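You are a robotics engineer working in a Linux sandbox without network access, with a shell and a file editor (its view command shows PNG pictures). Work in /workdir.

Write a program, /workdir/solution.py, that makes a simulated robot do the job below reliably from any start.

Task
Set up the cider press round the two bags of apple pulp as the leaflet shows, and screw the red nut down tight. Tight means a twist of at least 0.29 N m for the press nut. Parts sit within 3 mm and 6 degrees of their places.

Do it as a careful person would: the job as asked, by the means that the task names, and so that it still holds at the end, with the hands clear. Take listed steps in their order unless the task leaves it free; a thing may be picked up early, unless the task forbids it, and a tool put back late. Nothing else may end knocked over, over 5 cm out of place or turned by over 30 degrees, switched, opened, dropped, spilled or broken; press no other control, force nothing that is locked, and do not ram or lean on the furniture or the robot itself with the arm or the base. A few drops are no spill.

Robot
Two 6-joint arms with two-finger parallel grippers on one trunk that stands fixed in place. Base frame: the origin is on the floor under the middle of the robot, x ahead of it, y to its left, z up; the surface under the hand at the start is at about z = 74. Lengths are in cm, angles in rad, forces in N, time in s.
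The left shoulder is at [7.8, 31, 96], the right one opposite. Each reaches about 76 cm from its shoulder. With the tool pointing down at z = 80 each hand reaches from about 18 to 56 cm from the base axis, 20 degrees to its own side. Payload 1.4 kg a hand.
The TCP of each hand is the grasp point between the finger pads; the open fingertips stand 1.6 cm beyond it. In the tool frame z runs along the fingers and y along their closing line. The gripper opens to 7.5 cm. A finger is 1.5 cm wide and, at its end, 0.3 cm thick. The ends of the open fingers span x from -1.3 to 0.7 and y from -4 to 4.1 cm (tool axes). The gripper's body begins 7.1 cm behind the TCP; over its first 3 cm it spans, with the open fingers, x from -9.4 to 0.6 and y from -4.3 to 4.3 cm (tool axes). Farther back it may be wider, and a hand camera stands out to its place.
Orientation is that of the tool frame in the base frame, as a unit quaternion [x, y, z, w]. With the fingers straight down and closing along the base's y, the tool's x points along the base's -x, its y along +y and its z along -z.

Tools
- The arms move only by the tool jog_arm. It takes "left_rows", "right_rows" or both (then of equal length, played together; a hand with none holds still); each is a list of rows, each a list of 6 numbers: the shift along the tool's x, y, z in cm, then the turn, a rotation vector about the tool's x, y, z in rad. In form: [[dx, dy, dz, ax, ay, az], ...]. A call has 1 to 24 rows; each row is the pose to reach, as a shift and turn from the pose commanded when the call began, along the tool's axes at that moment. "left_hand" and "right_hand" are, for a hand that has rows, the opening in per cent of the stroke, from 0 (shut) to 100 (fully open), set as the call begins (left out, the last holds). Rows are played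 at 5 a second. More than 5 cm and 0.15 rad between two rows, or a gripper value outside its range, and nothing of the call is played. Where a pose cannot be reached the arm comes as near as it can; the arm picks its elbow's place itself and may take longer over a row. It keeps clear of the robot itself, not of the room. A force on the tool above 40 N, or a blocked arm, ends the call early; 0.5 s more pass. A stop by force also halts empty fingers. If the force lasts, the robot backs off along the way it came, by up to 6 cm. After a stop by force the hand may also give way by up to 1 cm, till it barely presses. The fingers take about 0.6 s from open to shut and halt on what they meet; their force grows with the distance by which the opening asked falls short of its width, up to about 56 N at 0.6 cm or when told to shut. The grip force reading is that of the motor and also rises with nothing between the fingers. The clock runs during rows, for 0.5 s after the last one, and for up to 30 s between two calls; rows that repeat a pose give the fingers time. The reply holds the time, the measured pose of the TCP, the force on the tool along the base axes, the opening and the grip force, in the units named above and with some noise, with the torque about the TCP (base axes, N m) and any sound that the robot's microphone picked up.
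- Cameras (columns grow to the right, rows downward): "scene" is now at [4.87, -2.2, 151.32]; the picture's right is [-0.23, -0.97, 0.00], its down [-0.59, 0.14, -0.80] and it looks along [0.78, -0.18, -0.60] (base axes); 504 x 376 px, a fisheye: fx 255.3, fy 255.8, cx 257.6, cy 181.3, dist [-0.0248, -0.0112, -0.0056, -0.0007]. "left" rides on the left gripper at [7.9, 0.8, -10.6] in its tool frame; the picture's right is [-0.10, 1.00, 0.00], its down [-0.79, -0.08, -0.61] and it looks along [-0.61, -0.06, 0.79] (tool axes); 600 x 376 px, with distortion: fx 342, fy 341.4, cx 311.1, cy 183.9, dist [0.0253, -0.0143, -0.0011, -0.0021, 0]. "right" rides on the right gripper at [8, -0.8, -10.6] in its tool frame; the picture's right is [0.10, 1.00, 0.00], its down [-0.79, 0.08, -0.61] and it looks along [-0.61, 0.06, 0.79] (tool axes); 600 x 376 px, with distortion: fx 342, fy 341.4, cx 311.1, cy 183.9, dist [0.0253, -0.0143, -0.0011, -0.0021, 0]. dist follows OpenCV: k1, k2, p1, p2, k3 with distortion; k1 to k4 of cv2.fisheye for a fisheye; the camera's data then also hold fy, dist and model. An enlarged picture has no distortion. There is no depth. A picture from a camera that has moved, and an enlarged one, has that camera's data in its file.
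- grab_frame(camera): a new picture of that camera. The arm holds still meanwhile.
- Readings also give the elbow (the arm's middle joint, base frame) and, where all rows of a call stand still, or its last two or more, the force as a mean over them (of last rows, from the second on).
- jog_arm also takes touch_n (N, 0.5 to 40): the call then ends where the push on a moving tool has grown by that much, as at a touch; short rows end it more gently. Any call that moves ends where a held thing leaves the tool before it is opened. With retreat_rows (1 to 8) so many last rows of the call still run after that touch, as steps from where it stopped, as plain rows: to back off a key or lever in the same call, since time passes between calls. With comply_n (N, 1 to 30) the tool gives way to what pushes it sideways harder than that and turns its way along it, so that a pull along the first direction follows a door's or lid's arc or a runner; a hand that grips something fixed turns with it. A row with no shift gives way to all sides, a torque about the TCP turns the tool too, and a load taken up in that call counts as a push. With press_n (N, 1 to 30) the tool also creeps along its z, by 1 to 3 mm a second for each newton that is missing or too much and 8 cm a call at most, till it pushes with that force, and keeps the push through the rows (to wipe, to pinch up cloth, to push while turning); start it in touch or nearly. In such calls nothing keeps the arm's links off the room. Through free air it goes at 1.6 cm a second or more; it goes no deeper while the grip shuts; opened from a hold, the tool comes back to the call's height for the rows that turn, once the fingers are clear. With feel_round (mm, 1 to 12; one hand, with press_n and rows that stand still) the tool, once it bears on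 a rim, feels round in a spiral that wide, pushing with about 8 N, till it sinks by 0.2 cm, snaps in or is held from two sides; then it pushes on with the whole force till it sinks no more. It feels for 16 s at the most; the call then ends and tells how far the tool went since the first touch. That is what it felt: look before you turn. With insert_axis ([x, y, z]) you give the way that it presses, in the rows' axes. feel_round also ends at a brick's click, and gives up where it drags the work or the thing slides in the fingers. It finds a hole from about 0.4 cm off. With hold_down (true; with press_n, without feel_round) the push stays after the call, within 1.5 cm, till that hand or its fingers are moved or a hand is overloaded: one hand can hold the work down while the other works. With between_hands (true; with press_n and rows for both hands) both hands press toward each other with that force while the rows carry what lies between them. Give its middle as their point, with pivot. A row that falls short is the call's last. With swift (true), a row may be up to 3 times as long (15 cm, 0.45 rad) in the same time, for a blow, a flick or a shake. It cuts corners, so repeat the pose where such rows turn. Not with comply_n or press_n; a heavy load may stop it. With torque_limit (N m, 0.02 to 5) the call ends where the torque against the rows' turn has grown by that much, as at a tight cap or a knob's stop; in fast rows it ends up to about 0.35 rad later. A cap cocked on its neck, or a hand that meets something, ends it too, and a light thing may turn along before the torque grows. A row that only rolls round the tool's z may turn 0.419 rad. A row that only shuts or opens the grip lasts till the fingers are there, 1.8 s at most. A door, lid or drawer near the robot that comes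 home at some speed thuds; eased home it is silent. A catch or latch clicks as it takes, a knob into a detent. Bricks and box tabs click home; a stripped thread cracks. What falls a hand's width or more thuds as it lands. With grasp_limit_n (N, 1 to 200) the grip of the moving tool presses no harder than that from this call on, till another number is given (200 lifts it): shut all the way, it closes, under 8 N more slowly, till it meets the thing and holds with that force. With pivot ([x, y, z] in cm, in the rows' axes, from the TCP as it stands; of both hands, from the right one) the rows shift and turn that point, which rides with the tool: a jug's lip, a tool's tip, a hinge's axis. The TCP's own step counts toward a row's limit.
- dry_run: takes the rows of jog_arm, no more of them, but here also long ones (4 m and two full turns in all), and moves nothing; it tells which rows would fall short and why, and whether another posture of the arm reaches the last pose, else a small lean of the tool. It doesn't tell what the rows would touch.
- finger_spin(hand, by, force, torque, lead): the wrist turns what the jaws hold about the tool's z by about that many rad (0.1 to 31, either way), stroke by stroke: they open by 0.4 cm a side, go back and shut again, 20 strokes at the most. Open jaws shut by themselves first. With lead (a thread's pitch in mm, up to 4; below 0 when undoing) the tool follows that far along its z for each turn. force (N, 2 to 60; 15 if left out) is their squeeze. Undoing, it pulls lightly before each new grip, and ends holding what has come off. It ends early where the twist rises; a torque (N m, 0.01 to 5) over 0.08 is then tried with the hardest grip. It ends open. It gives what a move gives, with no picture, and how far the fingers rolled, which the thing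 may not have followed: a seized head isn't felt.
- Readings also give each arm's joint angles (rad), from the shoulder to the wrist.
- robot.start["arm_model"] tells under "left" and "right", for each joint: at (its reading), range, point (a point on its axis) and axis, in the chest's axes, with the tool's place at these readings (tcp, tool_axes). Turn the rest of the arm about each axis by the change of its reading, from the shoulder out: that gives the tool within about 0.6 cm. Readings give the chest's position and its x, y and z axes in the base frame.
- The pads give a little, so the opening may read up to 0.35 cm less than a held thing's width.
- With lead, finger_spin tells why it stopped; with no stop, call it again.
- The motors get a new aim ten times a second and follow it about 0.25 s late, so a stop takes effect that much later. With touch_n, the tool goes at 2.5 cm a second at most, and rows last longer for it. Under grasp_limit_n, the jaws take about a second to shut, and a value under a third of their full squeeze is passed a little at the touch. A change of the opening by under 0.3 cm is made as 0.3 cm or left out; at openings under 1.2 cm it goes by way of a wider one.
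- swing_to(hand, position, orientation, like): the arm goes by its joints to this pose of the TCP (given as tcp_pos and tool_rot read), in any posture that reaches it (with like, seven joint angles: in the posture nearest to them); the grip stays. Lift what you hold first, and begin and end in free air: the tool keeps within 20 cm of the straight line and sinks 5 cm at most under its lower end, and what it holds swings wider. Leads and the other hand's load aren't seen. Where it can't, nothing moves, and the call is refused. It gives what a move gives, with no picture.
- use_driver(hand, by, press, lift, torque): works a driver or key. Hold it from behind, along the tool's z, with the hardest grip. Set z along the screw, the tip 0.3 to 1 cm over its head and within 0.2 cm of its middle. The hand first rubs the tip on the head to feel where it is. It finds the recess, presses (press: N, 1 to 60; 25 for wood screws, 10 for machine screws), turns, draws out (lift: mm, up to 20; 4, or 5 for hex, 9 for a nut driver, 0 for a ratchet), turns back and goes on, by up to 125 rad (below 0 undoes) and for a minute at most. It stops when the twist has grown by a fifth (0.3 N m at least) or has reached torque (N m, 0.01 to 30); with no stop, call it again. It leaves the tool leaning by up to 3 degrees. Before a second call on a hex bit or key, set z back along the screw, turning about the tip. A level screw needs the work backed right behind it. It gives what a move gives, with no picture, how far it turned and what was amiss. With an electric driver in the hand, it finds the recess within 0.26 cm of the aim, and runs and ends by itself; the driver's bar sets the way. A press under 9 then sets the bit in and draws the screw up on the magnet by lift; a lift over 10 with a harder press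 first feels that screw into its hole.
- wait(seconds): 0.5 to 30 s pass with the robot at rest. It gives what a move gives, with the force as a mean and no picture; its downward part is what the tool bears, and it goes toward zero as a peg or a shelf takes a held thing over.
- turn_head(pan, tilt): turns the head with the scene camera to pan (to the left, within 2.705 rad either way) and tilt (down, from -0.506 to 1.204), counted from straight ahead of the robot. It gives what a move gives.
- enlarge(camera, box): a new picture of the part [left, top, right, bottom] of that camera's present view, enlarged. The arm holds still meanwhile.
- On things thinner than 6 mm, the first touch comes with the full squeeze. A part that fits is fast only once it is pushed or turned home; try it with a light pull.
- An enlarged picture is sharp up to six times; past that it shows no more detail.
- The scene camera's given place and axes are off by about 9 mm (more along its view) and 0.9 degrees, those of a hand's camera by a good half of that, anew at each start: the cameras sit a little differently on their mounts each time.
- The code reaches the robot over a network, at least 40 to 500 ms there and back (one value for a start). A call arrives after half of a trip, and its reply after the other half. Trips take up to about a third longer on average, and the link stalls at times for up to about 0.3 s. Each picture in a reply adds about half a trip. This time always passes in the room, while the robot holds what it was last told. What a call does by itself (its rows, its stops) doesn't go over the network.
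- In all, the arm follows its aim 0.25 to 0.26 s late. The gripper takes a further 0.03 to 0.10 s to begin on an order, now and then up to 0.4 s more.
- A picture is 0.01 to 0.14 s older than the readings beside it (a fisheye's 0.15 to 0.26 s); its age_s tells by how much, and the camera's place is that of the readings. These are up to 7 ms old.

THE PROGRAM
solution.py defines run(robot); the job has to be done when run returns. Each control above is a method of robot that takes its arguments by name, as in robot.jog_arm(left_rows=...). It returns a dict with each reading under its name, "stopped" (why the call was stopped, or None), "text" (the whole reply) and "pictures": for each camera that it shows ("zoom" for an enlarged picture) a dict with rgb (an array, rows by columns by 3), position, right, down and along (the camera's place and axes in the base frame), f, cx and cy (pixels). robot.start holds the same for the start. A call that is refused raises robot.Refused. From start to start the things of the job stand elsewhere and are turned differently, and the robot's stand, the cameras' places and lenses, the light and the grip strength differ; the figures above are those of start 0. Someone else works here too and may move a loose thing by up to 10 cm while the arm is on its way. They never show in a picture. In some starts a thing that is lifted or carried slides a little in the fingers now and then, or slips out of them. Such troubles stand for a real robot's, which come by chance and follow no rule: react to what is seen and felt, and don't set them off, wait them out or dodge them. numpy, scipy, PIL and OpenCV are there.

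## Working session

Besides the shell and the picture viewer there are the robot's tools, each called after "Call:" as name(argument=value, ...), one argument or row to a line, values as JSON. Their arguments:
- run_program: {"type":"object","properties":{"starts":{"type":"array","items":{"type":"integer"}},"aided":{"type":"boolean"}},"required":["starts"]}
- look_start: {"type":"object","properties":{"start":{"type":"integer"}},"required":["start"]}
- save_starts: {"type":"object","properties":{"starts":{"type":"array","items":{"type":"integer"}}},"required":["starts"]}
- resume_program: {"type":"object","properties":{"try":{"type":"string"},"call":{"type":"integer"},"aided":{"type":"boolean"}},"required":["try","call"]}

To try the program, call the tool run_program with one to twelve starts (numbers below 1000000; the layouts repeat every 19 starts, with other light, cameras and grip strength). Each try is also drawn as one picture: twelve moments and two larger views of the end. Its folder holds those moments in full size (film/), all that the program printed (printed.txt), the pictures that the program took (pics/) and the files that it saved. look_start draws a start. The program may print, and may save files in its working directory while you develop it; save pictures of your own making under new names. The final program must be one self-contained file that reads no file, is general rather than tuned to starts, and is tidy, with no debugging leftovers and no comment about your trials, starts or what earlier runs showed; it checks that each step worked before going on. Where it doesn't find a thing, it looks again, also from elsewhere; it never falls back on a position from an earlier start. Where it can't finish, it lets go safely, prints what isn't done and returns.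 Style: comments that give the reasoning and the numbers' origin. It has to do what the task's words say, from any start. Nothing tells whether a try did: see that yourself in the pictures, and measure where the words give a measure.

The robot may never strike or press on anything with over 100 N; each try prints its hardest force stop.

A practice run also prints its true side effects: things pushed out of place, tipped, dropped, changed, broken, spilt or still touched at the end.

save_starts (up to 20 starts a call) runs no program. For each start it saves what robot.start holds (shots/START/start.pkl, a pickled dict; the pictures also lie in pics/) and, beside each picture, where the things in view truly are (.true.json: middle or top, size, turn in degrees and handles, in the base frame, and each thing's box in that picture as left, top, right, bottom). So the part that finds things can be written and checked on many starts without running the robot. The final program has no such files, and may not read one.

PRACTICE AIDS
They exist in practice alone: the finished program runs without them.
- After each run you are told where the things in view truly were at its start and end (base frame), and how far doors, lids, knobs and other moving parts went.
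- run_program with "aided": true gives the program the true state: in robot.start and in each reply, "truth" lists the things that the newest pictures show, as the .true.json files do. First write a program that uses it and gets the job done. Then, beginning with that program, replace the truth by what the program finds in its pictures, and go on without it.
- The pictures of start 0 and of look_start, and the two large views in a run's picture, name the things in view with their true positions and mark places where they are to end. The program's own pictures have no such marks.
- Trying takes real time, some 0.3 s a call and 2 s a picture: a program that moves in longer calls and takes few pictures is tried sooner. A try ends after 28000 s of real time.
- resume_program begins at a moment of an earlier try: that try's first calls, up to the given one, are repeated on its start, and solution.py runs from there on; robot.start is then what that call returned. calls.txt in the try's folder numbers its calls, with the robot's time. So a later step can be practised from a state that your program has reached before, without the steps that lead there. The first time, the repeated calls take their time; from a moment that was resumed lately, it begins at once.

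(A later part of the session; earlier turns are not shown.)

Call:
run_program(
  starts=[6,68,64,70,75,57,58,60,71,72,62,67],
  aided=true,
)

```text
start 6: the program ran to its end; ended at 4494 s after 1937 calls; force stops 0; side effects: none; picture: runs/028_start6/film.png
truly, at the start (base frame, cm): press pan middle [42.9, 4.4, 83.8], turned -92.0 degrees; oak stave middle [31.5, 37.2, 78.9], turned 155.0 degrees; oak stave middle [42.8, 39.3, 78.9], turned -100.0 degrees; oak stave middle [41.9, 51.4, 78.5], turned -111.0 degrees; oak stave middle [38.8, 38.7, 78.9], turned 13.0 degrees; oak stave middle [52.7, 32.2, 78.9], turned -91.0 degrees; oak stave middle [28.6, 25.5, 78.9], turned -91.0 degrees; oak stave middle [34.6, 25.4, 78.9], turned -91.0 degrees; oak stave middle [40.6, 25.3, 78.9], turned -91.0 degrees; oak stave middle [44.0, 26.8, 78.9], turned -114.0 degrees; oak stave middle [63.7, 19.0, 78.5], turned 93.0 degrees; basket hoop middle [49.3, -27.5, 75.3], turned -90.0 degrees; pulp bag middle [49.7, 41.5, 77.6], turned 64.0 degrees; half board middle [36.6, -30.2, 76.1], turned -90.0 degrees; press block middle [29.5, -16.0, 75.9], turned 0.0 degrees; pulp bag middle [30.0, 44.5, 77.6], turned 169.0 degrees
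truly, at the end (base frame, cm): press pan middle [42.9, 4.4, 83.8], turned -92.0 degrees; oak stave middle [45.4, 11.1, 81.8], turned 160.0 degrees; oak stave middle [44.9, -2.4, 81.8], turned -164.0 degrees; oak stave middle [48.5, 0.0, 81.8], turned -128.0 degrees; oak stave middle [37.3, 8.7, 81.8], turned -128.0 degrees; oak stave middle [41.0, 11.3, 81.8], turned 16.0 degrees; oak stave middle [37.0, 0.5, 81.8], turned -56.0 degrees; oak stave middle [35.8, 4.6, 81.8], turned 88.0 degrees; basket hoop middle [42.9, 4.4, 85.7], turned 40.0 degrees; half board middle [39.4, 4.5, 85.5], turned 87.0 degrees; press block middle [43.1, 7.3, 86.9], turned 89.0 degrees; pulp bag middle [46.4, 4.2, 80.5], turned -93.0 degrees; half board middle [46.3, 4.4, 85.5], turned -92.0 degrees; press block middle [42.7, 1.6, 86.9], turned -91.0 degrees; cross block middle [42.8, 4.4, 89.5], turned 88.0 degrees; thrust washer middle [42.9, 4.5, 91.1], turned -24.0 degrees
Trouble: the left arm was stopped: stopped in row 6 (left hand): the held thing left the tool; the commanded pose is now the measured one
Trouble: the right arm was stopped: stopped in row 7 (right hand): the held thing left the tool; the commanded pose is now the measured one
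Trouble: the block isn't where it was seen
Trouble: the block isn't where it was seen
Trouble: no hand can bring a block to its place
Trouble: the right arm was stopped: stopped in row 6 (right hand): the held thing left the tool; the commanded pose is now the measured one
Trouble: the left arm can't reach there
The press is set up and the nut is tight.
Off: ba0.13 ba0.32 ho0.00 ha0.04 ha0.19 bl0.14 bl0.10 dr0.10
End calls 1937 real 6399 cpu 645

start 68: the program ran to its end; ended at 3690 s after 1938 calls; force stops 0; side effects: none; picture: runs/028_start68/film.png
truly, at the start (base frame, cm): press pan middle [46.4, -10.5, 83.8], turned -87.0 degrees; oak stave middle [31.8, 27.2, 78.9], turned -28.0 degrees; oak stave middle [48.5, 19.7, 78.9], turned -134.0 degrees; oak stave middle [36.5, 15.7, 78.9], turned 96.0 degrees; oak stave middle [37.3, 24.5, 78.9], turned 120.0 degrees; oak stave middle [71.7, 6.1, 78.5], turned 124.0 degrees; oak stave middle [30.8, 9.2, 78.9], turned 87.0 degrees; oak stave middle [48.5, 12.1, 78.9], turned -95.0 degrees; oak stave middle [45.3, 11.6, 78.9], turned -89.0 degrees; oak stave middle [51.3, 11.7, 78.9], turned -89.0 degrees; oak stave middle [57.3, 11.7, 78.9], turned -89.0 degrees; basket hoop middle [54.3, -42.5, 75.3], turned -90.0 degrees; pulp bag middle [54.9, 30.0, 77.6], turned -51.0 degrees; half board middle [41.6, -45.2, 76.1], turned -90.0 degrees; press block middle [34.5, -31.0, 75.9], turned 0.0 degrees; pulp bag middle [43.2, 29.0, 77.6], turned -90.0 degrees
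truly, at the end (base frame, cm): press pan middle [46.4, -10.5, 83.8], turned -87.0 degrees; oak stave middle [48.2, -3.7, 81.8], turned 165.0 degrees; oak stave middle [40.5, -6.6, 81.8], turned 57.0 degrees; oak stave middle [39.3, -10.9, 81.8], turned 93.0 degrees; oak stave middle [44.6, -17.4, 81.8], turned -15.0 degrees; oak stave middle [48.9, -17.2, 81.8], turned -159.0 degrees; oak stave middle [40.9, -15.1, 81.8], turned -51.0 degrees; basket hoop middle [46.4, -10.5, 85.7], turned -57.0 degrees; half board middle [50.0, -10.4, 85.5], turned -88.0 degrees; press block middle [46.2, -7.8, 86.9], turned 93.0 degrees; half board middle [42.7, -10.7, 85.5], turned 92.0 degrees; press block middle [46.4, -13.3, 86.9], turned 93.0 degrees; cross block middle [46.3, -10.5, 89.5], turned 93.0 degrees; thrust washer middle [46.4, -10.5, 91.1], turned 24.0 degrees; press nut middle [46.4, -10.5, 93.0], turned -80.0 degrees; oven tray middle [47.5, -38.5, 74.8], turned -90.0 degrees
The press is set up and the nut is tight.
Off: ba0.08 ba0.20 ho0.00 ha0.11 bl0.11 ha0.17 bl0.15 dr0.10 wa0.00
End calls 1938 real 5460 cpu 426

start 64: the program ran to its end; ended at 3630 s after 1757 calls; force stops 0; side effects: none; picture: runs/028_start64/film.png
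truly, at the start (base frame, cm): press pan middle [46.0, -14.5, 83.8], turned -88.0 degrees; oak stave middle [50.1, 30.4, 78.5], turned -176.0 degrees; oak stave middle [41.5, 13.0, 78.9], turned -90.0 degrees; oak stave middle [50.2, 13.6, 78.9], turned -81.0 degrees; oak stave middle [53.5, 13.0, 78.9], turned -90.0 degrees; oak stave middle [66.1, -2.8, 78.5], turned -91.0 degrees; oak stave middle [32.8, 5.5, 78.9], turned 131.0 degrees; oak stave middle [41.5, 6.0, 78.9], turned -90.0 degrees; oak stave middle [46.9, 9.4, 78.9], turned -175.0 degrees; oak stave middle [53.5, 6.0, 78.9], turned -90.0 degrees; oak stave middle [62.4, 12.6, 78.9], turned -71.0 degrees; basket hoop middle [54.3, -47.5, 75.3], turned -90.0 degrees; pulp bag middle [55.0, 23.0, 77.6], turned 0.0 degrees; half board middle [41.7, -50.2, 76.1], turned -90.0 degrees; press block middle [34.5, -36.0, 75.9], turned 0.0 degrees; pulp bag middle [42.0, 23.7, 77.6], turned 0.0 degrees
truly, at the end (base frame, cm): press pan middle [46.0, -14.6, 83.8], turned -88.0 degrees; oak stave middle [48.5, -21.2, 81.8], turned 20.0 degrees; oak stave middle [51.9, -18.5, 81.8], turned -123.0 degrees; oak stave middle [43.5, -7.9, 81.8], turned 20.0 degrees; oak stave middle [38.9, -14.9, 81.8], turned -88.0 degrees; oak stave middle [53.1, -14.3, 81.8], turned 92.0 degrees; oak stave middle [51.7, -10.2, 81.8], turned -52.0 degrees; oak stave middle [40.2, -10.6, 81.8], turned -124.0 degrees; oak stave middle [44.1, -21.4, 81.8], turned -16.0 degrees; oak stave middle [40.4, -18.9, 81.8], turned -52.0 degrees; basket hoop middle [46.0, -14.6, 85.7], turned -117.0 degrees; pulp bag middle [42.9, -14.8, 80.5], turned 93.0 degrees; half board middle [49.6, -14.4, 85.5], turned -88.0 degrees; press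 block middle [45.9, -11.7, 86.9], turned 92.0 degrees; pulp bag middle [49.3, -14.5, 80.5], turned -88.0 degrees; half board middle [42.3, -14.8, 85.5], turned 93.0 degrees
Trouble: the fingers didn't close on the bag
The press is set up and the nut is tight.
Off: ba0.10 ba0.31 ho0.00 ha0.10 bl0.10
End calls 1757 real 5441 cpu 365

start 70: the program ran to its end; ended at 1605 s after 843 calls; force stops 0; side effects: none; picture: runs/028_start70/film.png
truly, at the start (base frame, cm): press pan middle [51.7, -15.6, 83.8], turned -94.0 degrees; oak stave middle [44.2, 18.3, 78.9], turned -123.0 degrees; oak stave middle [48.6, 17.1, 78.9], turned -55.0 degrees; oak stave middle [51.9, 14.8, 78.9], turned -90.0 degrees; oak stave middle [37.4, 19.1, 78.9], turned -83.0 degrees; oak stave middle [76.8, 1.7, 78.5], turned 57.0 degrees; oak stave middle [39.9, 7.8, 78.9], turned -90.0 degrees; oak stave middle [45.9, 7.8, 78.9], turned -90.0 degrees; oak stave middle [49.7, 7.2, 78.9], turned 106.0 degrees; oak stave middle [57.9, 7.8, 78.9], turned -90.0 degrees; oak stave middle [61.5, 8.7, 78.9], turned 69.0 degrees; basket hoop middle [59.3, -47.5, 75.3], turned -90.0 degrees; pulp bag middle [59.4, 24.8, 77.6], turned 0.0 degrees; half board middle [46.6, -50.2, 76.1], turned -90.0 degrees; press block middle [39.5, -36.0, 75.9], turned 0.0 degrees; pulp bag middle [44.4, 24.7, 77.6], turned 0.0 degrees
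truly, at the end (base frame, cm): press pan middle [45.1, -15.2, 83.8], turned -95.0 degrees; oak stave middle [43.5, -8.2, 81.8], turned -167.0 degrees; oak stave middle [46.7, -22.1, 81.8], turned 13.0 degrees; oak stave middle [50.5, -19.8, 81.8], turned -132.0 degrees; oak stave middle [51.2, -11.5, 81.8], turned -59.0 degrees; oak stave middle [76.8, 1.7, 78.5], turned 57.0 degrees; oak stave middle [52.2, -15.8, 81.8], turned -96.0 degrees; oak stave middle [48.0, -8.6, 81.8], turned 157.0 degrees; oak stave middle [39.8, -10.5, 81.8], turned 48.0 degrees; oak stave middle [42.3, -21.6, 81.8], turned -23.0 degrees; oak stave middle [39.0, -18.9, 81.8], turned -59.0 degrees; basket hoop middle [59.3, -47.5, 75.3], turned -90.0 degrees; pulp bag middle [48.8, -15.5, 80.6], turned -94.0 degrees; half board middle [46.6, -50.2, 76.1], turned -90.0 degrees; press block middle [39.5, -36.0, 75.9], turned 0.0 degrees; pulp bag middle [41.8, -14.9, 80.6], turned 85.0 degrees
Trouble: no hand can bring a stave to its place
Trouble: no hand can bring a stave to its place
Trouble: no hand can bring a stave to its place
Trouble: no hand can bring a stave to its place
Trouble: no hand can bring a stave to its place
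Giving up: no hand can bring a stave to its place
Not done: 1 x stave not in place; 1 x hoop not in place; 2 x half board not in place; 2 x block not in place; 1 x drilled block not in place; 1 x washer not in place; 1 x nut not in place; the nut isn't tight
Off: ba0.31 ba0.09
End calls 843 real 2553 cpu 247

start 75: the program did not end by itself; ended at 111 s after 45 calls; force stops 0; side effects: none; picture: runs/028_start75/film.png
truly, at the start (base frame, cm): press pan middle [32.2, -8.6, 83.8], turned -88.0 degrees; oak stave middle [20.4, 22.3, 78.9], turned 59.0 degrees; oak stave middle [26.5, 18.0, 78.9], turned -90.0 degrees; oak stave middle [29.9, 20.0, 78.9], turned -70.0 degrees; oak stave middle [37.2, 22.7, 78.9], turned 160.0 degrees; oak stave middle [44.5, 18.0, 78.9], turned -90.0 degrees; oak stave middle [20.5, 11.0, 78.9], turned -90.0 degrees; oak stave middle [26.5, 11.0, 78.9], turned -90.0 degrees; oak stave middle [23.6, 12.2, 78.9], turned 98.0 degrees; oak stave middle [38.5, 11.0, 78.9], turned -90.0 degrees; oak stave middle [46.9, 13.3, 78.9], turned -30.0 degrees; basket hoop middle [39.3, -42.5, 75.3], turned -90.0 degrees; pulp bag middle [40.0, 28.0, 77.6], turned 0.0 degrees; half board middle [26.6, -45.2, 76.1], turned -90.0 degrees; press block middle [19.5, -31.0, 75.9], turned 0.0 degrees; pulp bag middle [25.0, 28.0, 77.6], turned 0.0 degrees
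truly, at the end (base frame, cm): press pan middle [36.0, -12.4, 83.8], turned -87.0 degrees; oak stave middle [20.4, 22.3, 78.9], turned 59.0 degrees; oak stave middle [26.5, 18.0, 78.9], turned -90.0 degrees; oak stave middle [29.9, 20.0, 78.9], turned -70.0 degrees; oak stave middle [37.2, 22.7, 78.9], turned 160.0 degrees; oak stave middle [44.5, 18.0, 78.9], turned -90.0 degrees; oak stave middle [20.5, 11.0, 78.9], turned -90.0 degrees; oak stave middle [26.5, 11.0, 78.9], turned -90.0 degrees; oak stave middle [23.6, 12.2, 78.9], turned 98.0 degrees; oak stave middle [38.5, 11.0, 78.9], turned -90.0 degrees; oak stave middle [46.9, 13.3, 78.9], turned -30.0 degrees; basket hoop middle [39.3, -42.5, 75.3], turned -90.0 degrees; pulp bag middle [40.0, 28.0, 77.6], turned 0.0 degrees; half board middle [26.6, -45.2, 76.1], turned -90.0 degrees; press block middle [19.5, -31.0, 75.9], turned 0.0 degrees; pulp bag middle [25.0, 28.0, 77.6], turned 0.0 degrees
Trouble: the bag isn't where it was seen

start 57: the program did not end by itself; ended at 88 s after 31 calls; force stops 0; side effects: none; picture: runs/028_start57/film.png
truly, at the start (base frame, cm): press pan middle [51.5, -9.8, 83.8], turned -87.0 degrees; oak stave middle [48.7, 15.8, 78.9], turned -80.0 degrees; oak stave middle [38.9, 22.2, 78.9], turned 156.0 degrees; oak stave middle [50.9, 21.5, 78.9], turned -156.0 degrees; oak stave middle [44.1, 19.5, 78.9], turned 100.0 degrees; oak stave middle [69.3, 1.9, 78.5], turned -50.0 degrees; oak stave middle [40.5, 11.0, 78.9], turned -90.0 degrees; oak stave middle [46.5, 11.0, 78.9], turned -90.0 degrees; oak stave middle [52.5, 11.0, 78.9], turned -90.0 degrees; oak stave middle [58.5, 11.0, 78.9], turned -90.0 degrees; oak stave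 middle [64.5, 11.0, 78.9], turned -90.0 degrees; basket hoop middle [59.3, -42.5, 75.3], turned -90.0 degrees; pulp bag middle [60.1, 29.7, 77.6], turned 14.0 degrees; half board middle [46.6, -45.2, 76.1], turned -90.0 degrees; press block middle [39.5, -31.0, 75.9], turned 0.0 degrees; pulp bag middle [45.0, 28.0, 77.6], turned 0.0 degrees
truly, at the end (base frame, cm): press pan middle [58.9, -10.5, 83.8], turned -86.0 degrees; oak stave middle [48.7, 15.8, 78.9], turned -80.0 degrees; oak stave middle [38.9, 22.2, 78.9], turned 156.0 degrees; oak stave middle [50.9, 21.5, 78.9], turned -156.0 degrees; oak stave middle [44.1, 19.5, 78.9], turned 100.0 degrees; oak stave middle [69.3, 1.9, 78.5], turned -50.0 degrees; oak stave middle [40.5, 11.0, 78.9], turned -90.0 degrees; oak stave middle [46.5, 11.0, 78.9], turned -90.0 degrees; oak stave middle [52.5, 11.0, 78.9], turned -90.0 degrees; oak stave middle [58.5, 11.0, 78.9], turned -90.0 degrees; oak stave middle [64.5, 11.0, 78.9], turned -90.0 degrees; basket hoop middle [59.3, -42.5, 75.3], turned -90.0 degrees; pulp bag middle [60.1, 29.7, 77.6], turned 14.0 degrees; half board middle [46.6, -45.2, 76.1], turned -90.0 degrees; press block middle [39.5, -31.0, 75.9], turned 0.0 degrees; pulp bag middle [45.0, 28.0, 77.6], turned 0.0 degrees

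start 58: the program ran to its end; ended at 3716 s after 1809 calls; force stops 0; side effects: none; picture: runs/028_start58/film.png
truly, at the start (base frame, cm): press pan middle [47.8, -0.2, 83.8], turned -89.0 degrees; oak stave middle [48.9, 32.0, 78.9], turned -158.0 degrees; oak stave middle [38.1, 27.7, 78.9], turned 122.0 degrees; oak stave middle [44.7, 27.5, 78.9], turned 109.0 degrees; oak stave middle [53.3, 27.2, 78.9], turned -92.0 degrees; oak stave middle [59.3, 26.9, 78.9], turned -92.0 degrees; oak stave middle [35.0, 20.8, 78.9], turned -92.0 degrees; oak stave middle [43.4, 18.5, 78.9], turned -104.0 degrees; oak stave middle [38.7, 22.6, 78.9], turned -133.0 degrees; oak stave middle [53.0, 20.2, 78.9], turned -92.0 degrees; oak stave middle [55.7, 22.1, 78.9], turned 85.0 degrees; basket hoop middle [54.3, -32.5, 75.3], turned -90.0 degrees; pulp bag middle [55.2, 37.1, 77.6], turned -2.0 degrees; half board middle [41.6, -35.2, 76.1], turned -90.0 degrees; press block middle [34.5, -21.0, 75.9], turned 0.0 degrees; pulp bag middle [38.5, 39.7, 77.6], turned -169.0 degrees
truly, at the end (base frame, cm): press pan middle [45.7, -0.2, 83.8], turned -87.0 degrees; oak stave middle [43.2, 6.3, 81.8], turned -159.0 degrees; oak stave middle [47.6, 6.6, 81.8], turned 165.0 degrees; oak stave middle [48.3, -6.8, 81.8], turned 20.0 degrees; oak stave middle [38.7, -0.7, 81.8], turned -86.0 degrees; oak stave middle [51.8, -4.0, 81.8], turned -123.0 degrees; oak stave middle [39.8, 3.7, 81.8], turned 57.0 degrees; oak stave middle [40.2, -4.6, 81.8], turned 129.0 degrees; basket hoop middle [45.8, -0.2, 85.7], turned -97.0 degrees; half board middle [42.1, -0.5, 85.5], turned 94.0 degrees; press block middle [46.0, -3.2, 86.9], turned -83.0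 degrees; pulp bag middle [49.4, 0.0, 80.5], turned -88.0 degrees; half board middle [49.5, 0.0, 85.5], turned -88.0 degrees; press block middle [45.7, 2.5, 86.9], turned 96.0 degrees; cross block middle [45.8, -0.2, 89.5], turned 93.0 degrees; thrust washer middle [45.7, -0.3, 91.1], turned -19.0 degrees
Trouble: the bag isn't where it was seen
Trouble: the right arm can't reach there
Trouble: the left arm can't reach there
Trouble: the right arm can't reach there
The press is set up and the nut is tight.
Off: ba0.31 ba0.30 ho0.10 ha0.13 bl0.26/0,4 ha0.27 bl0.18 dr0.10
End calls 1809 real 5357 cpu 380

start 60: the program ran to its end; ended at 4673 s after 2420 calls; force stops 0; side effects: none; picture: runs/028_start60/film.png
truly, at the start (base frame, cm): press pan middle [56.7, 0.0, 83.8], turned -94.0 degrees; oak stave middle [44.4, 25.4, 78.9], turned -15.0 degrees; oak stave middle [40.6, 37.7, 78.9], turned 47.0 degrees; oak stave middle [38.1, 30.6, 78.9], turned 68.0 degrees; oak stave middle [58.5, 28.0, 78.9], turned -90.0 degrees; oak stave middle [64.5, 28.0, 78.9], turned -90.0 degrees; oak stave middle [43.5, 20.2, 78.9], turned -91.0 degrees; oak stave middle [46.5, 21.0, 78.9], turned -90.0 degrees; oak stave middle [54.8, 20.8, 78.9], turned 110.0 degrees; oak stave middle [49.5, 19.5, 78.9], turned -70.0 degrees; oak stave middle [71.0, 15.3, 78.5], turned -177.0 degrees; basket hoop middle [59.3, -32.5, 75.3], turned -90.0 degrees; pulp bag middle [61.5, 34.3, 77.6], turned 174.0 degrees; half board middle [46.6, -35.2, 76.1], turned -90.0 degrees; press block middle [39.5, -21.0, 75.9], turned 0.0 degrees; pulp bag middle [51.3, 41.7, 77.6], turned -5.0 degrees
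truly, at the end (base frame, cm): press pan middle [47.2, -0.1, 83.8], turned -96.0 degrees; oak stave middle [50.2, 6.3, 81.8], turned -24.0 degrees; oak stave middle [41.1, -3.7, 81.8], turned -59.0 degrees; oak stave middle [40.1, 0.6, 81.8], turned -97.0 degrees; oak stave middle [42.0, 4.6, 81.8], turned -132.0 degrees; oak stave middle [45.8, 6.8, 81.8], turned 12.0 degrees; oak stave middle [52.5, -4.9, 81.8], turned -133.0 degrees; oak stave middle [48.7, -7.1, 81.8], turned -168.0 degrees; basket hoop middle [47.2, -0.1, 85.7], turned -25.0 degrees; half board middle [43.7, 0.4, 85.5], turned 83.0 degrees; press block middle [47.7, 2.7, 86.9], turned -98.0 degrees; half board middle [50.7, -0.6, 85.5], turned -96.0 degrees; press block middle [47.0, -2.8, 86.9], turned 84.0 degrees; cross block middle [47.2, 0.0, 89.5], turned 84.0 degrees; thrust washer middle [47.3, -0.1, 91.1], turned -27.0 degrees; press nut middle [47.2, -0.1, 93.0], turned 22.0 degrees
Trouble: the things round the hand aren't where they were seen
Trouble: the things round the hand aren't where they were seen
Trouble: the stave doesn't go down into its place
Trouble: the stave doesn't go down into its place
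Trouble: the stave doesn't go down into its place
The press is set up and the nut is tight.
Off: ba0.13 ba0.29 ho0.00 ha0.13 bl0.21 ha0.13 bl0.13 dr0.10 wa0.10
End calls 2420 real 7024 cpu 465

start 71: the program ran to its end; ended at 3210 s after 1705 calls; force stops 0; side effects: none; picture: runs/028_start71/film.png
truly, at the start (base frame, cm): press pan middle [39.0, 1.0, 83.8], turned -90.0 degrees; oak stave middle [40.6, 36.5, 78.9], turned -72.0 degrees; oak stave middle [25.7, 33.9, 78.9], turned 140.0 degrees; oak stave middle [32.1, 33.6, 78.9], turned 0.0 degrees; oak stave middle [38.1, 32.3, 78.9], turned -8.0 degrees; oak stave middle [49.5, 28.0, 78.9], turned -90.0 degrees; oak stave middle [25.5, 21.0, 78.9], turned -90.0 degrees; oak stave middle [40.0, 22.6, 78.9], turned 91.0 degrees; oak stave middle [35.8, 14.7, 78.5], turned 137.0 degrees; oak stave middle [43.5, 21.0, 78.9], turned -90.0 degrees; oak stave middle [55.2, 12.0, 78.5], turned -170.0 degrees; basket hoop middle [44.3, -30.4, 75.3], turned -87.0 degrees; pulp bag middle [49.3, 38.1, 77.6], turned -61.0 degrees; half board middle [31.8, -33.9, 76.1], turned -87.0 degrees; press block middle [23.9, -20.1, 75.9], turned 3.0 degrees; pulp bag middle [29.9, 39.6, 77.6], turned 4.0 degrees
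truly, at the end (base frame, cm): press pan middle [39.0, 1.0, 83.8], turned -90.0 degrees; oak stave middle [33.3, -3.2, 81.8], turned -54.0 degrees; oak stave middle [41.3, -5.8, 81.8], turned 18.0 degrees; oak stave middle [33.3, 5.2, 81.8], turned -126.0 degrees; oak stave middle [36.8, 7.7, 81.8], turned 18.0 degrees; oak stave middle [44.8, -3.1, 81.8], turned 54.0 degrees; oak stave middle [31.9, 1.0, 81.8], turned 90.0 degrees; basket hoop middle [39.0, 0.9, 85.7], turned -95.0 degrees; pulp bag middle [42.4, 1.0, 80.5], turned -89.0 degrees; half board middle [42.5, 1.4, 85.5], turned -88.0 degrees; press block middle [39.1, 3.9, 86.9], turned -91.0 degrees; half board middle [35.4, 1.0, 85.5], turned 90.0 degrees; press block middle [38.9, -1.6, 86.9], turned 91.0 degrees; cross block middle [39.1, 1.1, 89.5], turned 91.0 degrees; thrust washer middle [39.0, 1.0, 91.1], turned 144.0 degrees; press nut middle [39.0, 1.0, 93.0], turned 50.0 degrees
The press is set up and the nut is tight.
Off: ba0.00 ba0.14 ho0.10 ha0.40 bl0.14 ha0.06 bl0.22 dr0.14
End calls 1705 real 4901 cpu 368

start 72: the program ran to its end; ended at 2442 s after 1101 calls; force stops 0; side effects: none; picture: runs/028_start72/film.png
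truly, at the start (base frame, cm): press pan middle [42.1, -7.8, 83.8], turned 85.0 degrees; oak stave middle [33.0, 35.5, 75.9], turned 160.0 degrees; oak stave middle [31.5, 18.0, 78.9], turned -90.0 degrees; oak stave middle [35.6, 20.2, 78.9], turned -108.0 degrees; oak stave middle [43.4, 22.1, 78.9], turned 124.0 degrees; oak stave middle [49.5, 18.0, 78.9], turned -90.0 degrees; oak stave middle [25.5, 11.0, 78.9], turned -90.0 degrees; oak stave middle [40.0, 13.9, 78.9], turned 114.0 degrees; oak stave middle [35.6, 14.6, 78.9], turned 151.0 degrees; oak stave middle [43.5, 11.0, 78.9], turned -90.0 degrees; oak stave middle [52.7, 14.6, 78.9], turned -91.0 degrees; basket hoop middle [44.3, -42.5, 75.3], turned -90.0 degrees; pulp bag middle [45.0, 28.0, 77.6], turned 0.0 degrees; half board middle [31.6, -45.2, 76.1], turned -90.0 degrees; press block middle [24.5, -31.0, 75.9], turned 0.0 degrees; pulp bag middle [30.0, 28.0, 77.6], turned 0.0 degrees
truly, at the end (base frame, cm): press pan middle [42.1, -7.8, 83.8], turned 85.0 degrees; oak stave middle [36.7, -3.1, 81.8], turned -130.0 degrees; oak stave middle [43.7, -14.6, 81.8], turned -167.0 degrees; oak stave middle [35.0, -7.3, 81.8], turned 85.0 degrees; oak stave middle [40.4, -0.9, 81.8], turned -167.0 degrees; oak stave middle [39.4, -14.4, 81.8], turned -22.0 degrees; oak stave middle [47.5, -12.4, 81.8], turned -130.0 degrees; oak stave middle [44.8, -1.3, 81.8], turned 158.0 degrees; oak stave middle [36.0, -11.5, 81.8], turned 122.0 degrees; oak stave middle [49.2, -8.3, 81.8], turned -95.0 degrees; oak stave middle [48.1, -4.1, 81.8], turned -59.0 degrees; basket hoop middle [42.0, -7.9, 85.7], turned -64.0 degrees; pulp bag middle [45.5, -8.1, 80.5], turned -94.0 degrees; half board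 middle [45.6, -7.9, 85.5], turned -94.0 degrees; press block middle [42.1, -10.4, 86.9], turned 85.0 degrees; pulp bag middle [38.8, -7.4, 80.5], turned 86.0 degrees
Trouble: a stave is missing
Trouble: the stave isn't where it was seen
Trouble: the right arm can't reach there
Trouble: a block is missing
Trouble: a block is missing
Trouble: a block is missing
Trouble: a block is missing
Giving up: a block is missing
Not done: 1 x block not in place; 1 x drilled block not in place; 1 x washer not in place; 1 x nut not in place; the nut isn't tight
Off: ba0.01 ba0.14 ho0.14 ha0.21
End calls 1101 real 3357 cpu 370

start 62: the program ran to its end; ended at 3268 s after 1730 calls; force stops 0; side effects: none; picture: runs/028_start62/film.png
truly, at the start (base frame, cm): press pan middle [57.0, -8.4, 83.8], turned 88.0 degrees; oak stave middle [38.6, 19.8, 78.9], turned -98.0 degrees; oak stave middle [42.5, 15.9, 78.9], turned 67.0 degrees; oak stave middle [52.0, 23.0, 78.9], turned 3.0 degrees; oak stave middle [46.9, 35.9, 78.5], turned 177.0 degrees; oak stave middle [67.6, 15.1, 78.9], turned 73.0 degrees; oak stave middle [40.5, 11.0, 78.9], turned -90.0 degrees; oak stave middle [46.5, 11.0, 78.9], turned -90.0 degrees; oak stave middle [52.5, 11.0, 78.9], turned -90.0 degrees; oak stave middle [49.9, 13.8, 78.9], turned 93.0 degrees; oak stave middle [64.5, 11.0, 78.9], turned -90.0 degrees; basket hoop middle [59.3, -42.5, 75.3], turned -90.0 degrees; pulp bag middle [61.8, 27.6, 77.6], turned -53.0 degrees; half board middle [46.6, -45.2, 76.1], turned -90.0 degrees; press block middle [39.5, -31.0, 75.9], turned 0.0 degrees; pulp bag middle [45.0, 28.0, 77.6], turned 0.0 degrees
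truly, at the end (base frame, cm): press pan middle [45.7, -9.6, 83.8], turned 84.0 degrees; oak stave middle [42.9, -16.1, 81.8], turned 156.0 degrees; oak stave middle [47.2, -16.5, 81.8], turned 12.0 degrees; oak stave middle [39.6, -13.2, 81.8], turned -60.0 degrees; oak stave middle [40.5, -4.9, 81.8], turned 48.0 degrees; oak stave middle [38.7, -8.9, 81.8], turned 84.0 degrees; oak stave middle [48.7, -3.2, 81.8], turned 156.0 degrees; basket hoop middle [45.6, -9.7, 85.7], turned 15.0 degrees; half board middle [49.2, -9.8, 85.5], turned -96.0 degrees; press block middle [45.5, -12.3, 86.9], turned 85.0 degrees; half board middle [42.1, -9.4, 85.5], turned 84.0 degrees; press block middle [45.7, -6.8, 86.9], turned 84.0 degrees; cross block middle [45.6, -9.7, 89.5], turned 84.0 degrees; thrust washer middle [45.7, -9.5, 91.1], turned 13.0 degrees; press nut middle [45.7, -9.6, 93.0], turned -38.0 degrees; oven tray middle [52.5, -38.5, 74.8], turned -90.0 degrees
Trouble: the stave isn't where it was seen
Trouble: the drilled block isn't where it was seen
The press is set up and the nut is tight.
Off: ba0.26 ba0.23 ho0.14 ha0.17 bl0.13 ha0.19 bl0.29 dr0.14 wa0.10
End calls 1730 real 4938 cpu 416

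start 67: the program did not end by itself; ended at 1390 s after 621 calls; force stops 0; side effects: none; picture: runs/028_start67/film.png
truly, at the start (base frame, cm): press pan middle [53.2, -6.0, 83.8], turned -90.0 degrees; oak stave middle [42.3, 26.4, 78.9], turned 154.0 degrees; oak stave middle [30.3, 31.1, 78.5], turned -86.0 degrees; oak stave middle [47.5, 23.0, 78.9], turned -90.0 degrees; oak stave middle [53.5, 23.0, 78.9], turned -90.0 degrees; oak stave middle [56.2, 23.5, 78.9], turned -93.0 degrees; oak stave middle [50.5, 13.9, 78.9], turned 74.0 degrees; oak stave middle [39.2, 19.2, 78.9], turned 167.0 degrees; oak stave middle [46.4, 13.1, 78.9], turned 156.0 degrees; oak stave middle [53.5, 16.0, 78.9], turned -90.0 degrees; oak stave middle [61.5, 13.1, 78.9], turned -164.0 degrees; basket hoop middle [54.3, -37.5, 75.3], turned -90.0 degrees; pulp bag middle [53.4, 32.8, 77.6], turned 99.0 degrees; half board middle [41.6, -40.2, 76.1], turned -90.0 degrees; press block middle [33.2, -24.2, 75.9], turned 172.0 degrees; pulp bag middle [40.0, 33.0, 77.6], turned 0.0 degrees
truly, at the end (base frame, cm): press pan middle [47.1, -6.0, 83.8], turned -92.0 degrees; oak stave middle [41.5, -1.6, 81.8], turned 52.0 degrees; oak stave middle [54.2, -6.2, 81.8], turned -92.0 degrees; oak stave middle [53.0, -2.1, 81.8], turned -56.0 degrees; oak stave middle [53.5, 23.0, 78.9], turned -90.0 degrees; oak stave middle [56.2, 23.5, 78.9], turned -93.0 degrees; oak stave middle [50.5, 13.9, 78.9], turned 74.0 degrees; oak stave middle [49.5, 0.6, 81.8], turned 160.0 degrees; oak stave middle [45.1, 0.8, 81.8], turned -164.0 degrees; oak stave middle [53.5, 16.0, 78.9], turned -90.0 degrees; oak stave middle [52.7, -10.3, 81.8], turned -128.0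 degrees; basket hoop middle [54.3, -37.5, 75.3], turned -90.0 degrees; pulp bag middle [50.7, -6.0, 80.6], turned -90.0 degrees; half board middle [41.6, -40.2, 76.1], turned -90.0 degrees; press block middle [33.2, -24.2, 75.9], turned 172.0 degrees; pulp bag middle [43.6, -6.2, 80.6], turned 89.0 degrees
```

```bash
cd /workdir; free -m; dmesg 2>/dev/null | tail -5; cat /sys/fs/cgroup/memory.max /sys/fs/cgroup/memory.events 2>/dev/null; for n in 75 57 67; do echo "== $n"; tail -4 runs/028_start$n/log.txt | cut -c1-220; tail -3 runs/028_start$n/printed.txt; tail -2 runs/028_start$n/calls.txt | cut -c1-200; done
```

```text
               total        used        free      shared  buff/cache   available
Mem:            3984         351        3413          13         453        3632
Swap:              0           0           0
== 75
plan bag left 11.6 5.2 0 [39.39 27.73 77.65] -> [44.75  1.31 77.25] False
  L7 c36 t98 l 0.18 0.23 hand [-0.29 -0.19  0.01  0.15 -0.29 -0.01] bag [-0.01  0.21 -0.06 -0.01 -0.   -0.27] [0.34 0.23 0.31]
Trouble: the bag isn't where it was seen
== recover 36
Trouble: the bag isn't where it was seen
44 109.9 s enlarge
45 110.7 s enlarge
== 57
  L2 c17 t54 l 0.00 0.57 hand [ 4.82 -1.1  -4.13 -0.42  0.92  1.28]
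  L3 c20 t59 l 0.00 0.36 hand [ 1.59 -0.52  0.06  1.54  0.11 -0.87]
  L4 c23 t66 l 0.00 0.28 hand [ 0.76 -0.07 -0.03 -0.18  0.84 -0.27]
  L5 c28 t81 r 0.00 0.66 hand [ 4.18  4.17 -2.78 -1.79 -0.51  1.04]
30 86.8 s wait
31 87.8 s grab_frame
== 67
  L67 c621 t1389 r 1.00 0.74 hand [-0.06  0.14  0.05 -0.23  0.06 -0.11] stave [ 0.01  0.03  0.03 -0.33  0.18  0.24] [0.03 0.05 0.04]
   rests [-0.01 -0.03  0.03  0.33 -0.18  0.23]
  placed stave 0.03 cm 0.4 deg
== state 621 fill stave real 2431 cpu 335
620 1389.3 s grab_frame
621 1390.0 s enlarge
```

```bash
cd /workdir && for n in 6; do grep -n -B7 -A4 "^Trouble" runs/028_start$n/log.txt | grep -v "lag\|^--" | cut -c1-210; done
```

```text
11-  L7 c33 t92 r 0.00 0.87 hand [ 0.09  0.16  0.05  0.27 -0.13  0.09]
12-== state 33 fill bag real 722 cpu 97
13-plan bag left 6.4 1.4 0 [30.12 44.53 77.65] -> [28.3  16.42 77.25] False
14-  L8 c38 t106 l 1.00 0.87 hand [-0.2  -0.15  0.06  0.48 -0.07 -0.  ] bag [ 0.17  0.01  0.07  0.   -0.02 -0.13] [0.12 0.11 0.12]
15-  L9 c40 t110 l 1.00 0.83 hand [-0.03 -0.07 -0.    0.1  -0.04  0.1 ] bag [ 0.08 -0.04  0.01 -0.01 -0.06  0.07] [0.1  0.09 0.1 ]
16-   gripped 4.79 of 4.85 lean 0 [ 0.04  0.   -0.03  0.    0.12  0.  ]
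17-  !! call 48 jog_arm ['stopped in row 6 (left hand): the held thing left the tool; the commanded pose is now the measured one']
18:Trouble: the left arm was stopped: stopped in row 6 (left hand): the held thing left the tool; the commanded pose is now the measured one
19-== recover 48
20-  L10 c58 survey 20 things 10s pan [42.7  4.2] -92.5 weak []
21-plan bag left 5.9 5.9 0 [29.12 43.74 77.65] -> [46.1   4.05 80.58] True
22-  L11 c62 t178 l 1.00 0.78 hand [-0.04  0.03  0.04  0.17  0.07  0.05] bag [-0.03  0.05  0.02  0.01 -0.01 -0.14] [0.11 0.1  0.14]
425-  placed half board 0.11 cm 0.5 deg
426-== state 1020 fill block real 3231 cpu 329
427-plan block right 4.4 4.4 0 [ 29.13 -16.14  75.9 ] -> [42.81  7.   86.87] True
428-  L109 c1025 t2186 r 0.85 0.70 hand [ 0.14  0.   -0.09 -0.13 -0.08  0.37] block [ 0.04  0.02  0.03  0.01 -0.    0.63] [0.07 0.16 0.1 ]
429-  L110 c1027 t2190 r 0.87 0.74 hand [ 0.03  0.02 -0.11 -0.1  -0.02  0.05] block [-0.04  0.11 -0.04 -0.03  0.02 -0.02] [0.06 0.14 0.07]
430-   gripped 2.30 of 2.40 lean 36 [ 0.02  0.    0.07 -0.   -0.03 -0.  ]
431-  !! call 1033 jog_arm ['stopped in row 7 (right hand): the held thing left the tool; the commanded pose is now the measured one']
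432:Trouble: the right arm was stopped: stopped in row 7 (right hand): the held thing left the tool; the commanded pose is now the measured one
433-== recover 1033
434-  L111 c1044 survey 19 things 11s pan [42.71  4.2 ] -92.4 weak []
435-  L112 c1047 t2239 l 0.00 0.86 hand [ 0.01  0.04  0.02 -0.01 -0.   -0.1 ]
436-  L113 c1051 t2257 r 0.00 0.84 hand [-0.08 -0.01 -0.07 -0.01 -0.07  0.2 ]
438-  L115 c1059 t2288 r 0.00 0.90 hand [-0.03  0.03 -0.06 -0.06 -0.12  0.06]
439-  L116 c1063 t2305 l 0.00 0.85 hand [-0.03  0.08 -0.06 -0.14 -0.05 -0.04]
440-  L117 c1067 t2327 r 0.00 0.81 hand [-0.07 -0.06 -0.03  0.04 -0.29  0.01]
441-  L118 c1071 t2346 l 0.00 0.82 hand [ 0.03  0.06 -0.01 -0.17 -0.06 -0.06]
442-  L119 c1075 t2368 r 0.00 0.79 hand [-0.04 -0.08  0.01  0.08 -0.05  0.08]
443-plan block left 4.4 4.4 0 [ 29.06 -27.16  75.9 ] -> [42.81  6.99 86.87] True
444-  L120 c1082 t2401 l 0.38 0.38 hand [-0.03  0.08 -0.04 -0.1  -0.04  0.  ] block [-0.25  0.07  0.03  0.    0.    0.25] [0.13 0.35 0.17]
445:Trouble: the block isn't where it was seen
446-== recover 1082
447-  L121 c1093 survey 19 things 13s pan [42.71  4.2 ] -92.4 weak [('block', array([ 29., -27.,  76.]), np.float64(0.51))]
448-  L122 c1096 t2440 l 0.00 0.86 hand [ 0.    0.03 -0.    0.08 -0.01 -0.13]
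449-  L123 c1100 t2461 r 0.00 0.85 hand [-0.03  0.02 -0.02  0.04  0.01  0.06]
450-  L124 c1104 t2480 l 0.00 0.00 hand [0. 0. 0. 0. 0. 0.]
451-  L125 c1108 t2490 r 0.00 0.90 hand [ 0.01  0.02 -0.04 -0.01 -0.07  0.01]
452-  L126 c1112 t2508 l 0.00 0.82 hand [-0.02  0.07 -0.06 -0.13 -0.01  0.03]
453-  L127 c1116 t2527 r 0.00 0.82 hand [-0.04 -0.06 -0.03  0.07 -0.27 -0.06]
454-  L128 c1120 t2545 l 0.00 0.81 hand [ 0.01  0.03 -0.01 -0.06 -0.04 -0.05]
455-plan block left 8.3 8.3 0 [ 29.06 -27.46  75.9 ] -> [42.82  6.99 86.87] True
456-  L129 c1124 t2562 l 0.37 0.51 hand [-0.02  0.11 -0.04 -0.11 -0.01 -0.  ] block [ 0.16 -0.14  0.01  0.01  0.    0.46] [0.1  0.27 0.16]
457:Trouble: the block isn't where it was seen
458-== recover 1124
459-  L130 c1135 survey 19 things 12s pan [42.71  4.2 ] -92.4 weak [('block', array([ 30., -19.,  76.]), np.float64(0.44))]
460-  L131 c1138 t2599 l 0.00 0.86 hand [-0.    0.04  0.01  0.04 -0.02 -0.14]
461-  L132 c1142 t2616 r 0.00 0.78 hand [-0.02  0.02 -0.05 -0.06 -0.03  0.03]
462-  L133 c1146 t2632 l 0.00 0.00 hand [0. 0. 0. 0. 0. 0.]
463-  L134 c1150 t2642 r 0.00 0.90 hand [ 0.01  0.02 -0.03 -0.01 -0.05  0.01]
464-  L135 c1154 t2658 l 0.00 0.86 hand [-0.03  0.09 -0.05 -0.16 -0.04 -0.01]
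465-  L136 c1158 t2676 r 0.00 0.81 hand [ 0.   -0.06  0.    0.04 -0.14 -0.  ]
466-  L137 c1162 t2694 l 0.00 0.81 hand [ 0.    0.05  0.   -0.07 -0.01 -0.09]
467-  L138 c1166 t2714 r 0.00 0.78 hand [-0.03 -0.09  0.01  0.07 -0.03  0.13]
468:Trouble: no hand can bring a block to its place
469-== recover 1166
470-  L139 c1175 survey 20 things 11s pan [42.71  4.2 ] -92.4 weak [('block', array([ 30., -19.,  76.]), np.float64(0.58)), ('block', array([ 29., -28.,  76.]), np.float64(0.53))]
471-plan block left 5.0 5.0 0 [ 29.56 -18.92  76.45] -> [42.83  7.   86.87] True
472-  L140 c1181 t2784 l 0.95 0.85 hand [ 0.04  0.1  -0.01 -0.21 -0.02  0.05] block [ -0.32  -0.23   0.57 -12.02   0.29  -3.54] [0.09 0.12 0.12]
527-  placed block 0.08 cm 0.9 deg
528-== state 1329 fill drilled block real 4286 cpu 567
529-plan drilled block right 2.0 2.0 0 [ 49.73 -13.98  75.48] -> [42.71  4.2  89.5 ] True
530-  L157 c1337 t3096 r 0.99 0.83 hand [ 0.06  0.04 -0.03 -0.06 -0.01 -0.05] drilled block [ 0.02 -0.04 -0.    0.02 -0.08  0.28] [0.08 0.05 0.05]
531-  L158 c1339 t3102 r 0.99 0.83 hand [-0.01  0.05 -0.05  0.   -0.07 -0.03] drilled block [ 0.06  0.   -0.04  0.07  0.05 -0.  ] [0.06 0.05 0.04]
532-   gripped 3.96 of 4.04 lean 37 [ 0.16  0.   -0.06  0.    0.95  0.  ]
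533-  !! call 1348 jog_arm ['stopped in row 6 (right hand): the held thing left the tool; the commanded pose is now the measured one']
534:Trouble: the right arm was stopped: stopped in row 6 (right hand): the held thing left the tool; the commanded pose is now the measured one
535-== recover 1348
536-  L159 c1358 survey 20 things 9s pan [42.71  4.2 ] -92.4 weak []
537-plan drilled block right 3.1 3.1 0 [ 48.58 -14.54  75.48] -> [42.71  4.2  89.51] True
538-  L160 c1361 t3156 r 0.97 0.81 hand [ 0.03 -0.06 -0.04 -0.05 -0.13 -0.01] drilled block [ 0.03 -0.03  0.01  0.    0.    0.31] [0.08 0.05 0.06]
665-  L190 c1668 t3843 l 0.82 0.87 hand [ 0.07 -0.09 -0.08 -0.05  0.05  0.06] nut [-0.07  0.01 -0.06  0.06 -0.08 -0.03] [0.07 0.03 0.03]
666-   gripped 3.35 of 3.32 lean 48 [0.02 0.   0.04 0.   0.13 0.  ]
667-   turn 0.49 [-0.04 -0.15 -0.29  0.    0.   -0.01] [-0.7  0.3  2.1] [-0.16  0.05  0.09] None
668-   turn 0.98 [-0.01 -0.15 -0.3   0.   -0.   -0.02] [-2.7  1.5  4.6] [-0.23 -0.03  0.06] None
669-   turn 1.47 [-0.08 -0.18 -0.35  0.    0.   -0.01] [-2.7  2.6  0.5] [-0.1  -0.09  0.06] None
670-   turn 1.95 [-0.12 -0.11 -0.4   0.01  0.01 -0.  ] [-1.   1.   1.8] [-0.15 -0.04  0.05] None
671-   turn 2.44 [-0.2  -0.08 -0.35  0.    0.01  0.  ] [-2.9  1.9  0.3] [-0.02 -0.15  0.06] None
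672:Trouble: the left arm can't reach there
673-== recover 1681
674-  L191 c1691 survey 20 things 3s pan [42.72  4.2 ] -92.4 weak []
675-  L192 c1695 t3904 r 0.81 0.65 hand [ 0.04 -0.05 -0.02  0.12  0.02 -0.1 ] nut [-0.05 -0.2  -0.01  0.05 -0.07  2.41] [0.11 0.04 0.06]
676-  L193 c1697 t3908 r 0.78 0.73 hand [ 0.02 -0.03 -0.04  0.02 -0.01 -0.02] nut [-0.02 -0.02  0.02 -0.01  0.04 -0.37] [0.09 0.03 0.04]
```

```bash
cd /workdir && for n in 72; do grep -n -B6 -A3 "^Trouble" runs/028_start$n/log.txt | grep -v "lag\|^--\| [lr] 0.00 " | cut -c1-210; done; grep survey runs/028_start72/log.txt | head -5 | cut -c1-200
```

```text
285-   lower -> 0.18 (end -0.10 entry 1.57) [ 0.1  -0.05 -0.18 -0.42  0.09 -0.09] [-0.2  0.   3.3]
286-  L82 c690 t1657 l 0.79 0.82 hand [-0.02  0.01  0.02 -0.1  -0.04 -0.06] stave [-0.14  0.06  0.01 -0.07 -0.06  0.97] [0.11 0.02 0.14]
287-   rests [ 0.14 -0.06  0.01  0.07  0.06  0.97]
288-  placed stave 0.16 cm 1.0 deg
289-== state 690 fill stave real 2508 cpu 274
290:Trouble: a stave is missing
291-== recover 690
292-  L83 c700 survey 20 things 13s pan [42.64 -7.29] 85.4 weak []
293-plan stave left 10.9 10.9 0 [34.62 37.37 73.43] -> [37.24 -2.66 81.8 ] True
294-  L84 c704 t1706 l 0.39 0.39 hand [ 0.    0.03 -0.   -0.02  0.   -0.  ] stave [ 0.15  0.03 -0.02 -0.06 -1.34 -0.19] [0.15 0.29 0.43]
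295:Trouble: the stave isn't where it was seen
296-== recover 704
297-  L85 c714 survey 20 things 13s pan [42.64 -7.29] 85.4 weak []
298-plan stave left 6.1 6.1 0 [33.49 36.12 75.98] -> [37.24 -2.65 81.8 ] True
436-   lower -> 0.37 (end 0.47 entry -inf) [-0.24 -0.11 -0.37 -0.35  0.75 -0.02] [0.7 0.3 0. ]
437-  L124 c1053 t2378 r 1.00 0.85 hand [ 0.1  -0.01  0.05  0.06  0.13 -0.03] block [-0.    0.01  0.01 -1.24  0.09  0.01] [0.01 0.04 0.06]
438:Trouble: the right arm can't reach there
439-== recover 1059
440-  L125 c1068 survey 20 things 2s pan [42.65 -7.29] 85.4 weak []
441:Trouble: a block is missing
442-== recover 1068
443-  L126 c1076 survey 20 things 2s pan [42.65 -7.29] 85.4 weak []
444:Trouble: a block is missing
445-== recover 1076
446-  L127 c1084 survey 20 things 2s pan [42.65 -7.29] 85.4 weak []
447:Trouble: a block is missing
448-== recover 1084
449-  L128 c1092 survey 20 things 2s pan [42.65 -7.29] 85.4 weak []
450:Trouble: a block is missing
451-Giving up: a block is missing
452-Not done: 1 x block not in place; 1 x drilled block not in place; 1 x washer not in place; 1 x nut not in place; the nut isn't tight
453-  L129 c1101 survey 20 things 3s pan [42.65 -7.29] 85.4 weak []
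  L1 c13 survey 19 things 54s pan [42.64 -7.28] 85.4 weak []
  L83 c700 survey 20 things 13s pan [42.64 -7.29] 85.4 weak []
  L85 c714 survey 20 things 13s pan [42.64 -7.29] 85.4 weak []
  L125 c1068 survey 20 things 2s pan [42.65 -7.29] 85.4 weak []
  L126 c1076 survey 20 things 2s pan [42.65 -7.29] 85.4 weak []
```

```bash
cd /workdir && python3 - <<'E'
import cv2,numpy as np
r=lambda n,k:cv2.imread(f'runs/028_start{n}/L{k:03d}.jpg')
a=[r(72,1)[380:760,200:700],r(72,83)[380:760,200:700],r(72,85)[380:760,200:700]]
b=[r(6,111)[480:860,1000:1500],r(6,130)[480:860,1000:1500],r(6,139)[480:860,1000:1500]]
c=cv2.resize(np.hstack([r(6,120)[:,:900],r(6,140)[:,:900]]),(1500,470))
cv2.imwrite('pics/m.png',np.vstack([np.hstack(a),np.hstack(b),c]))
E
```

```text
(no output)
```

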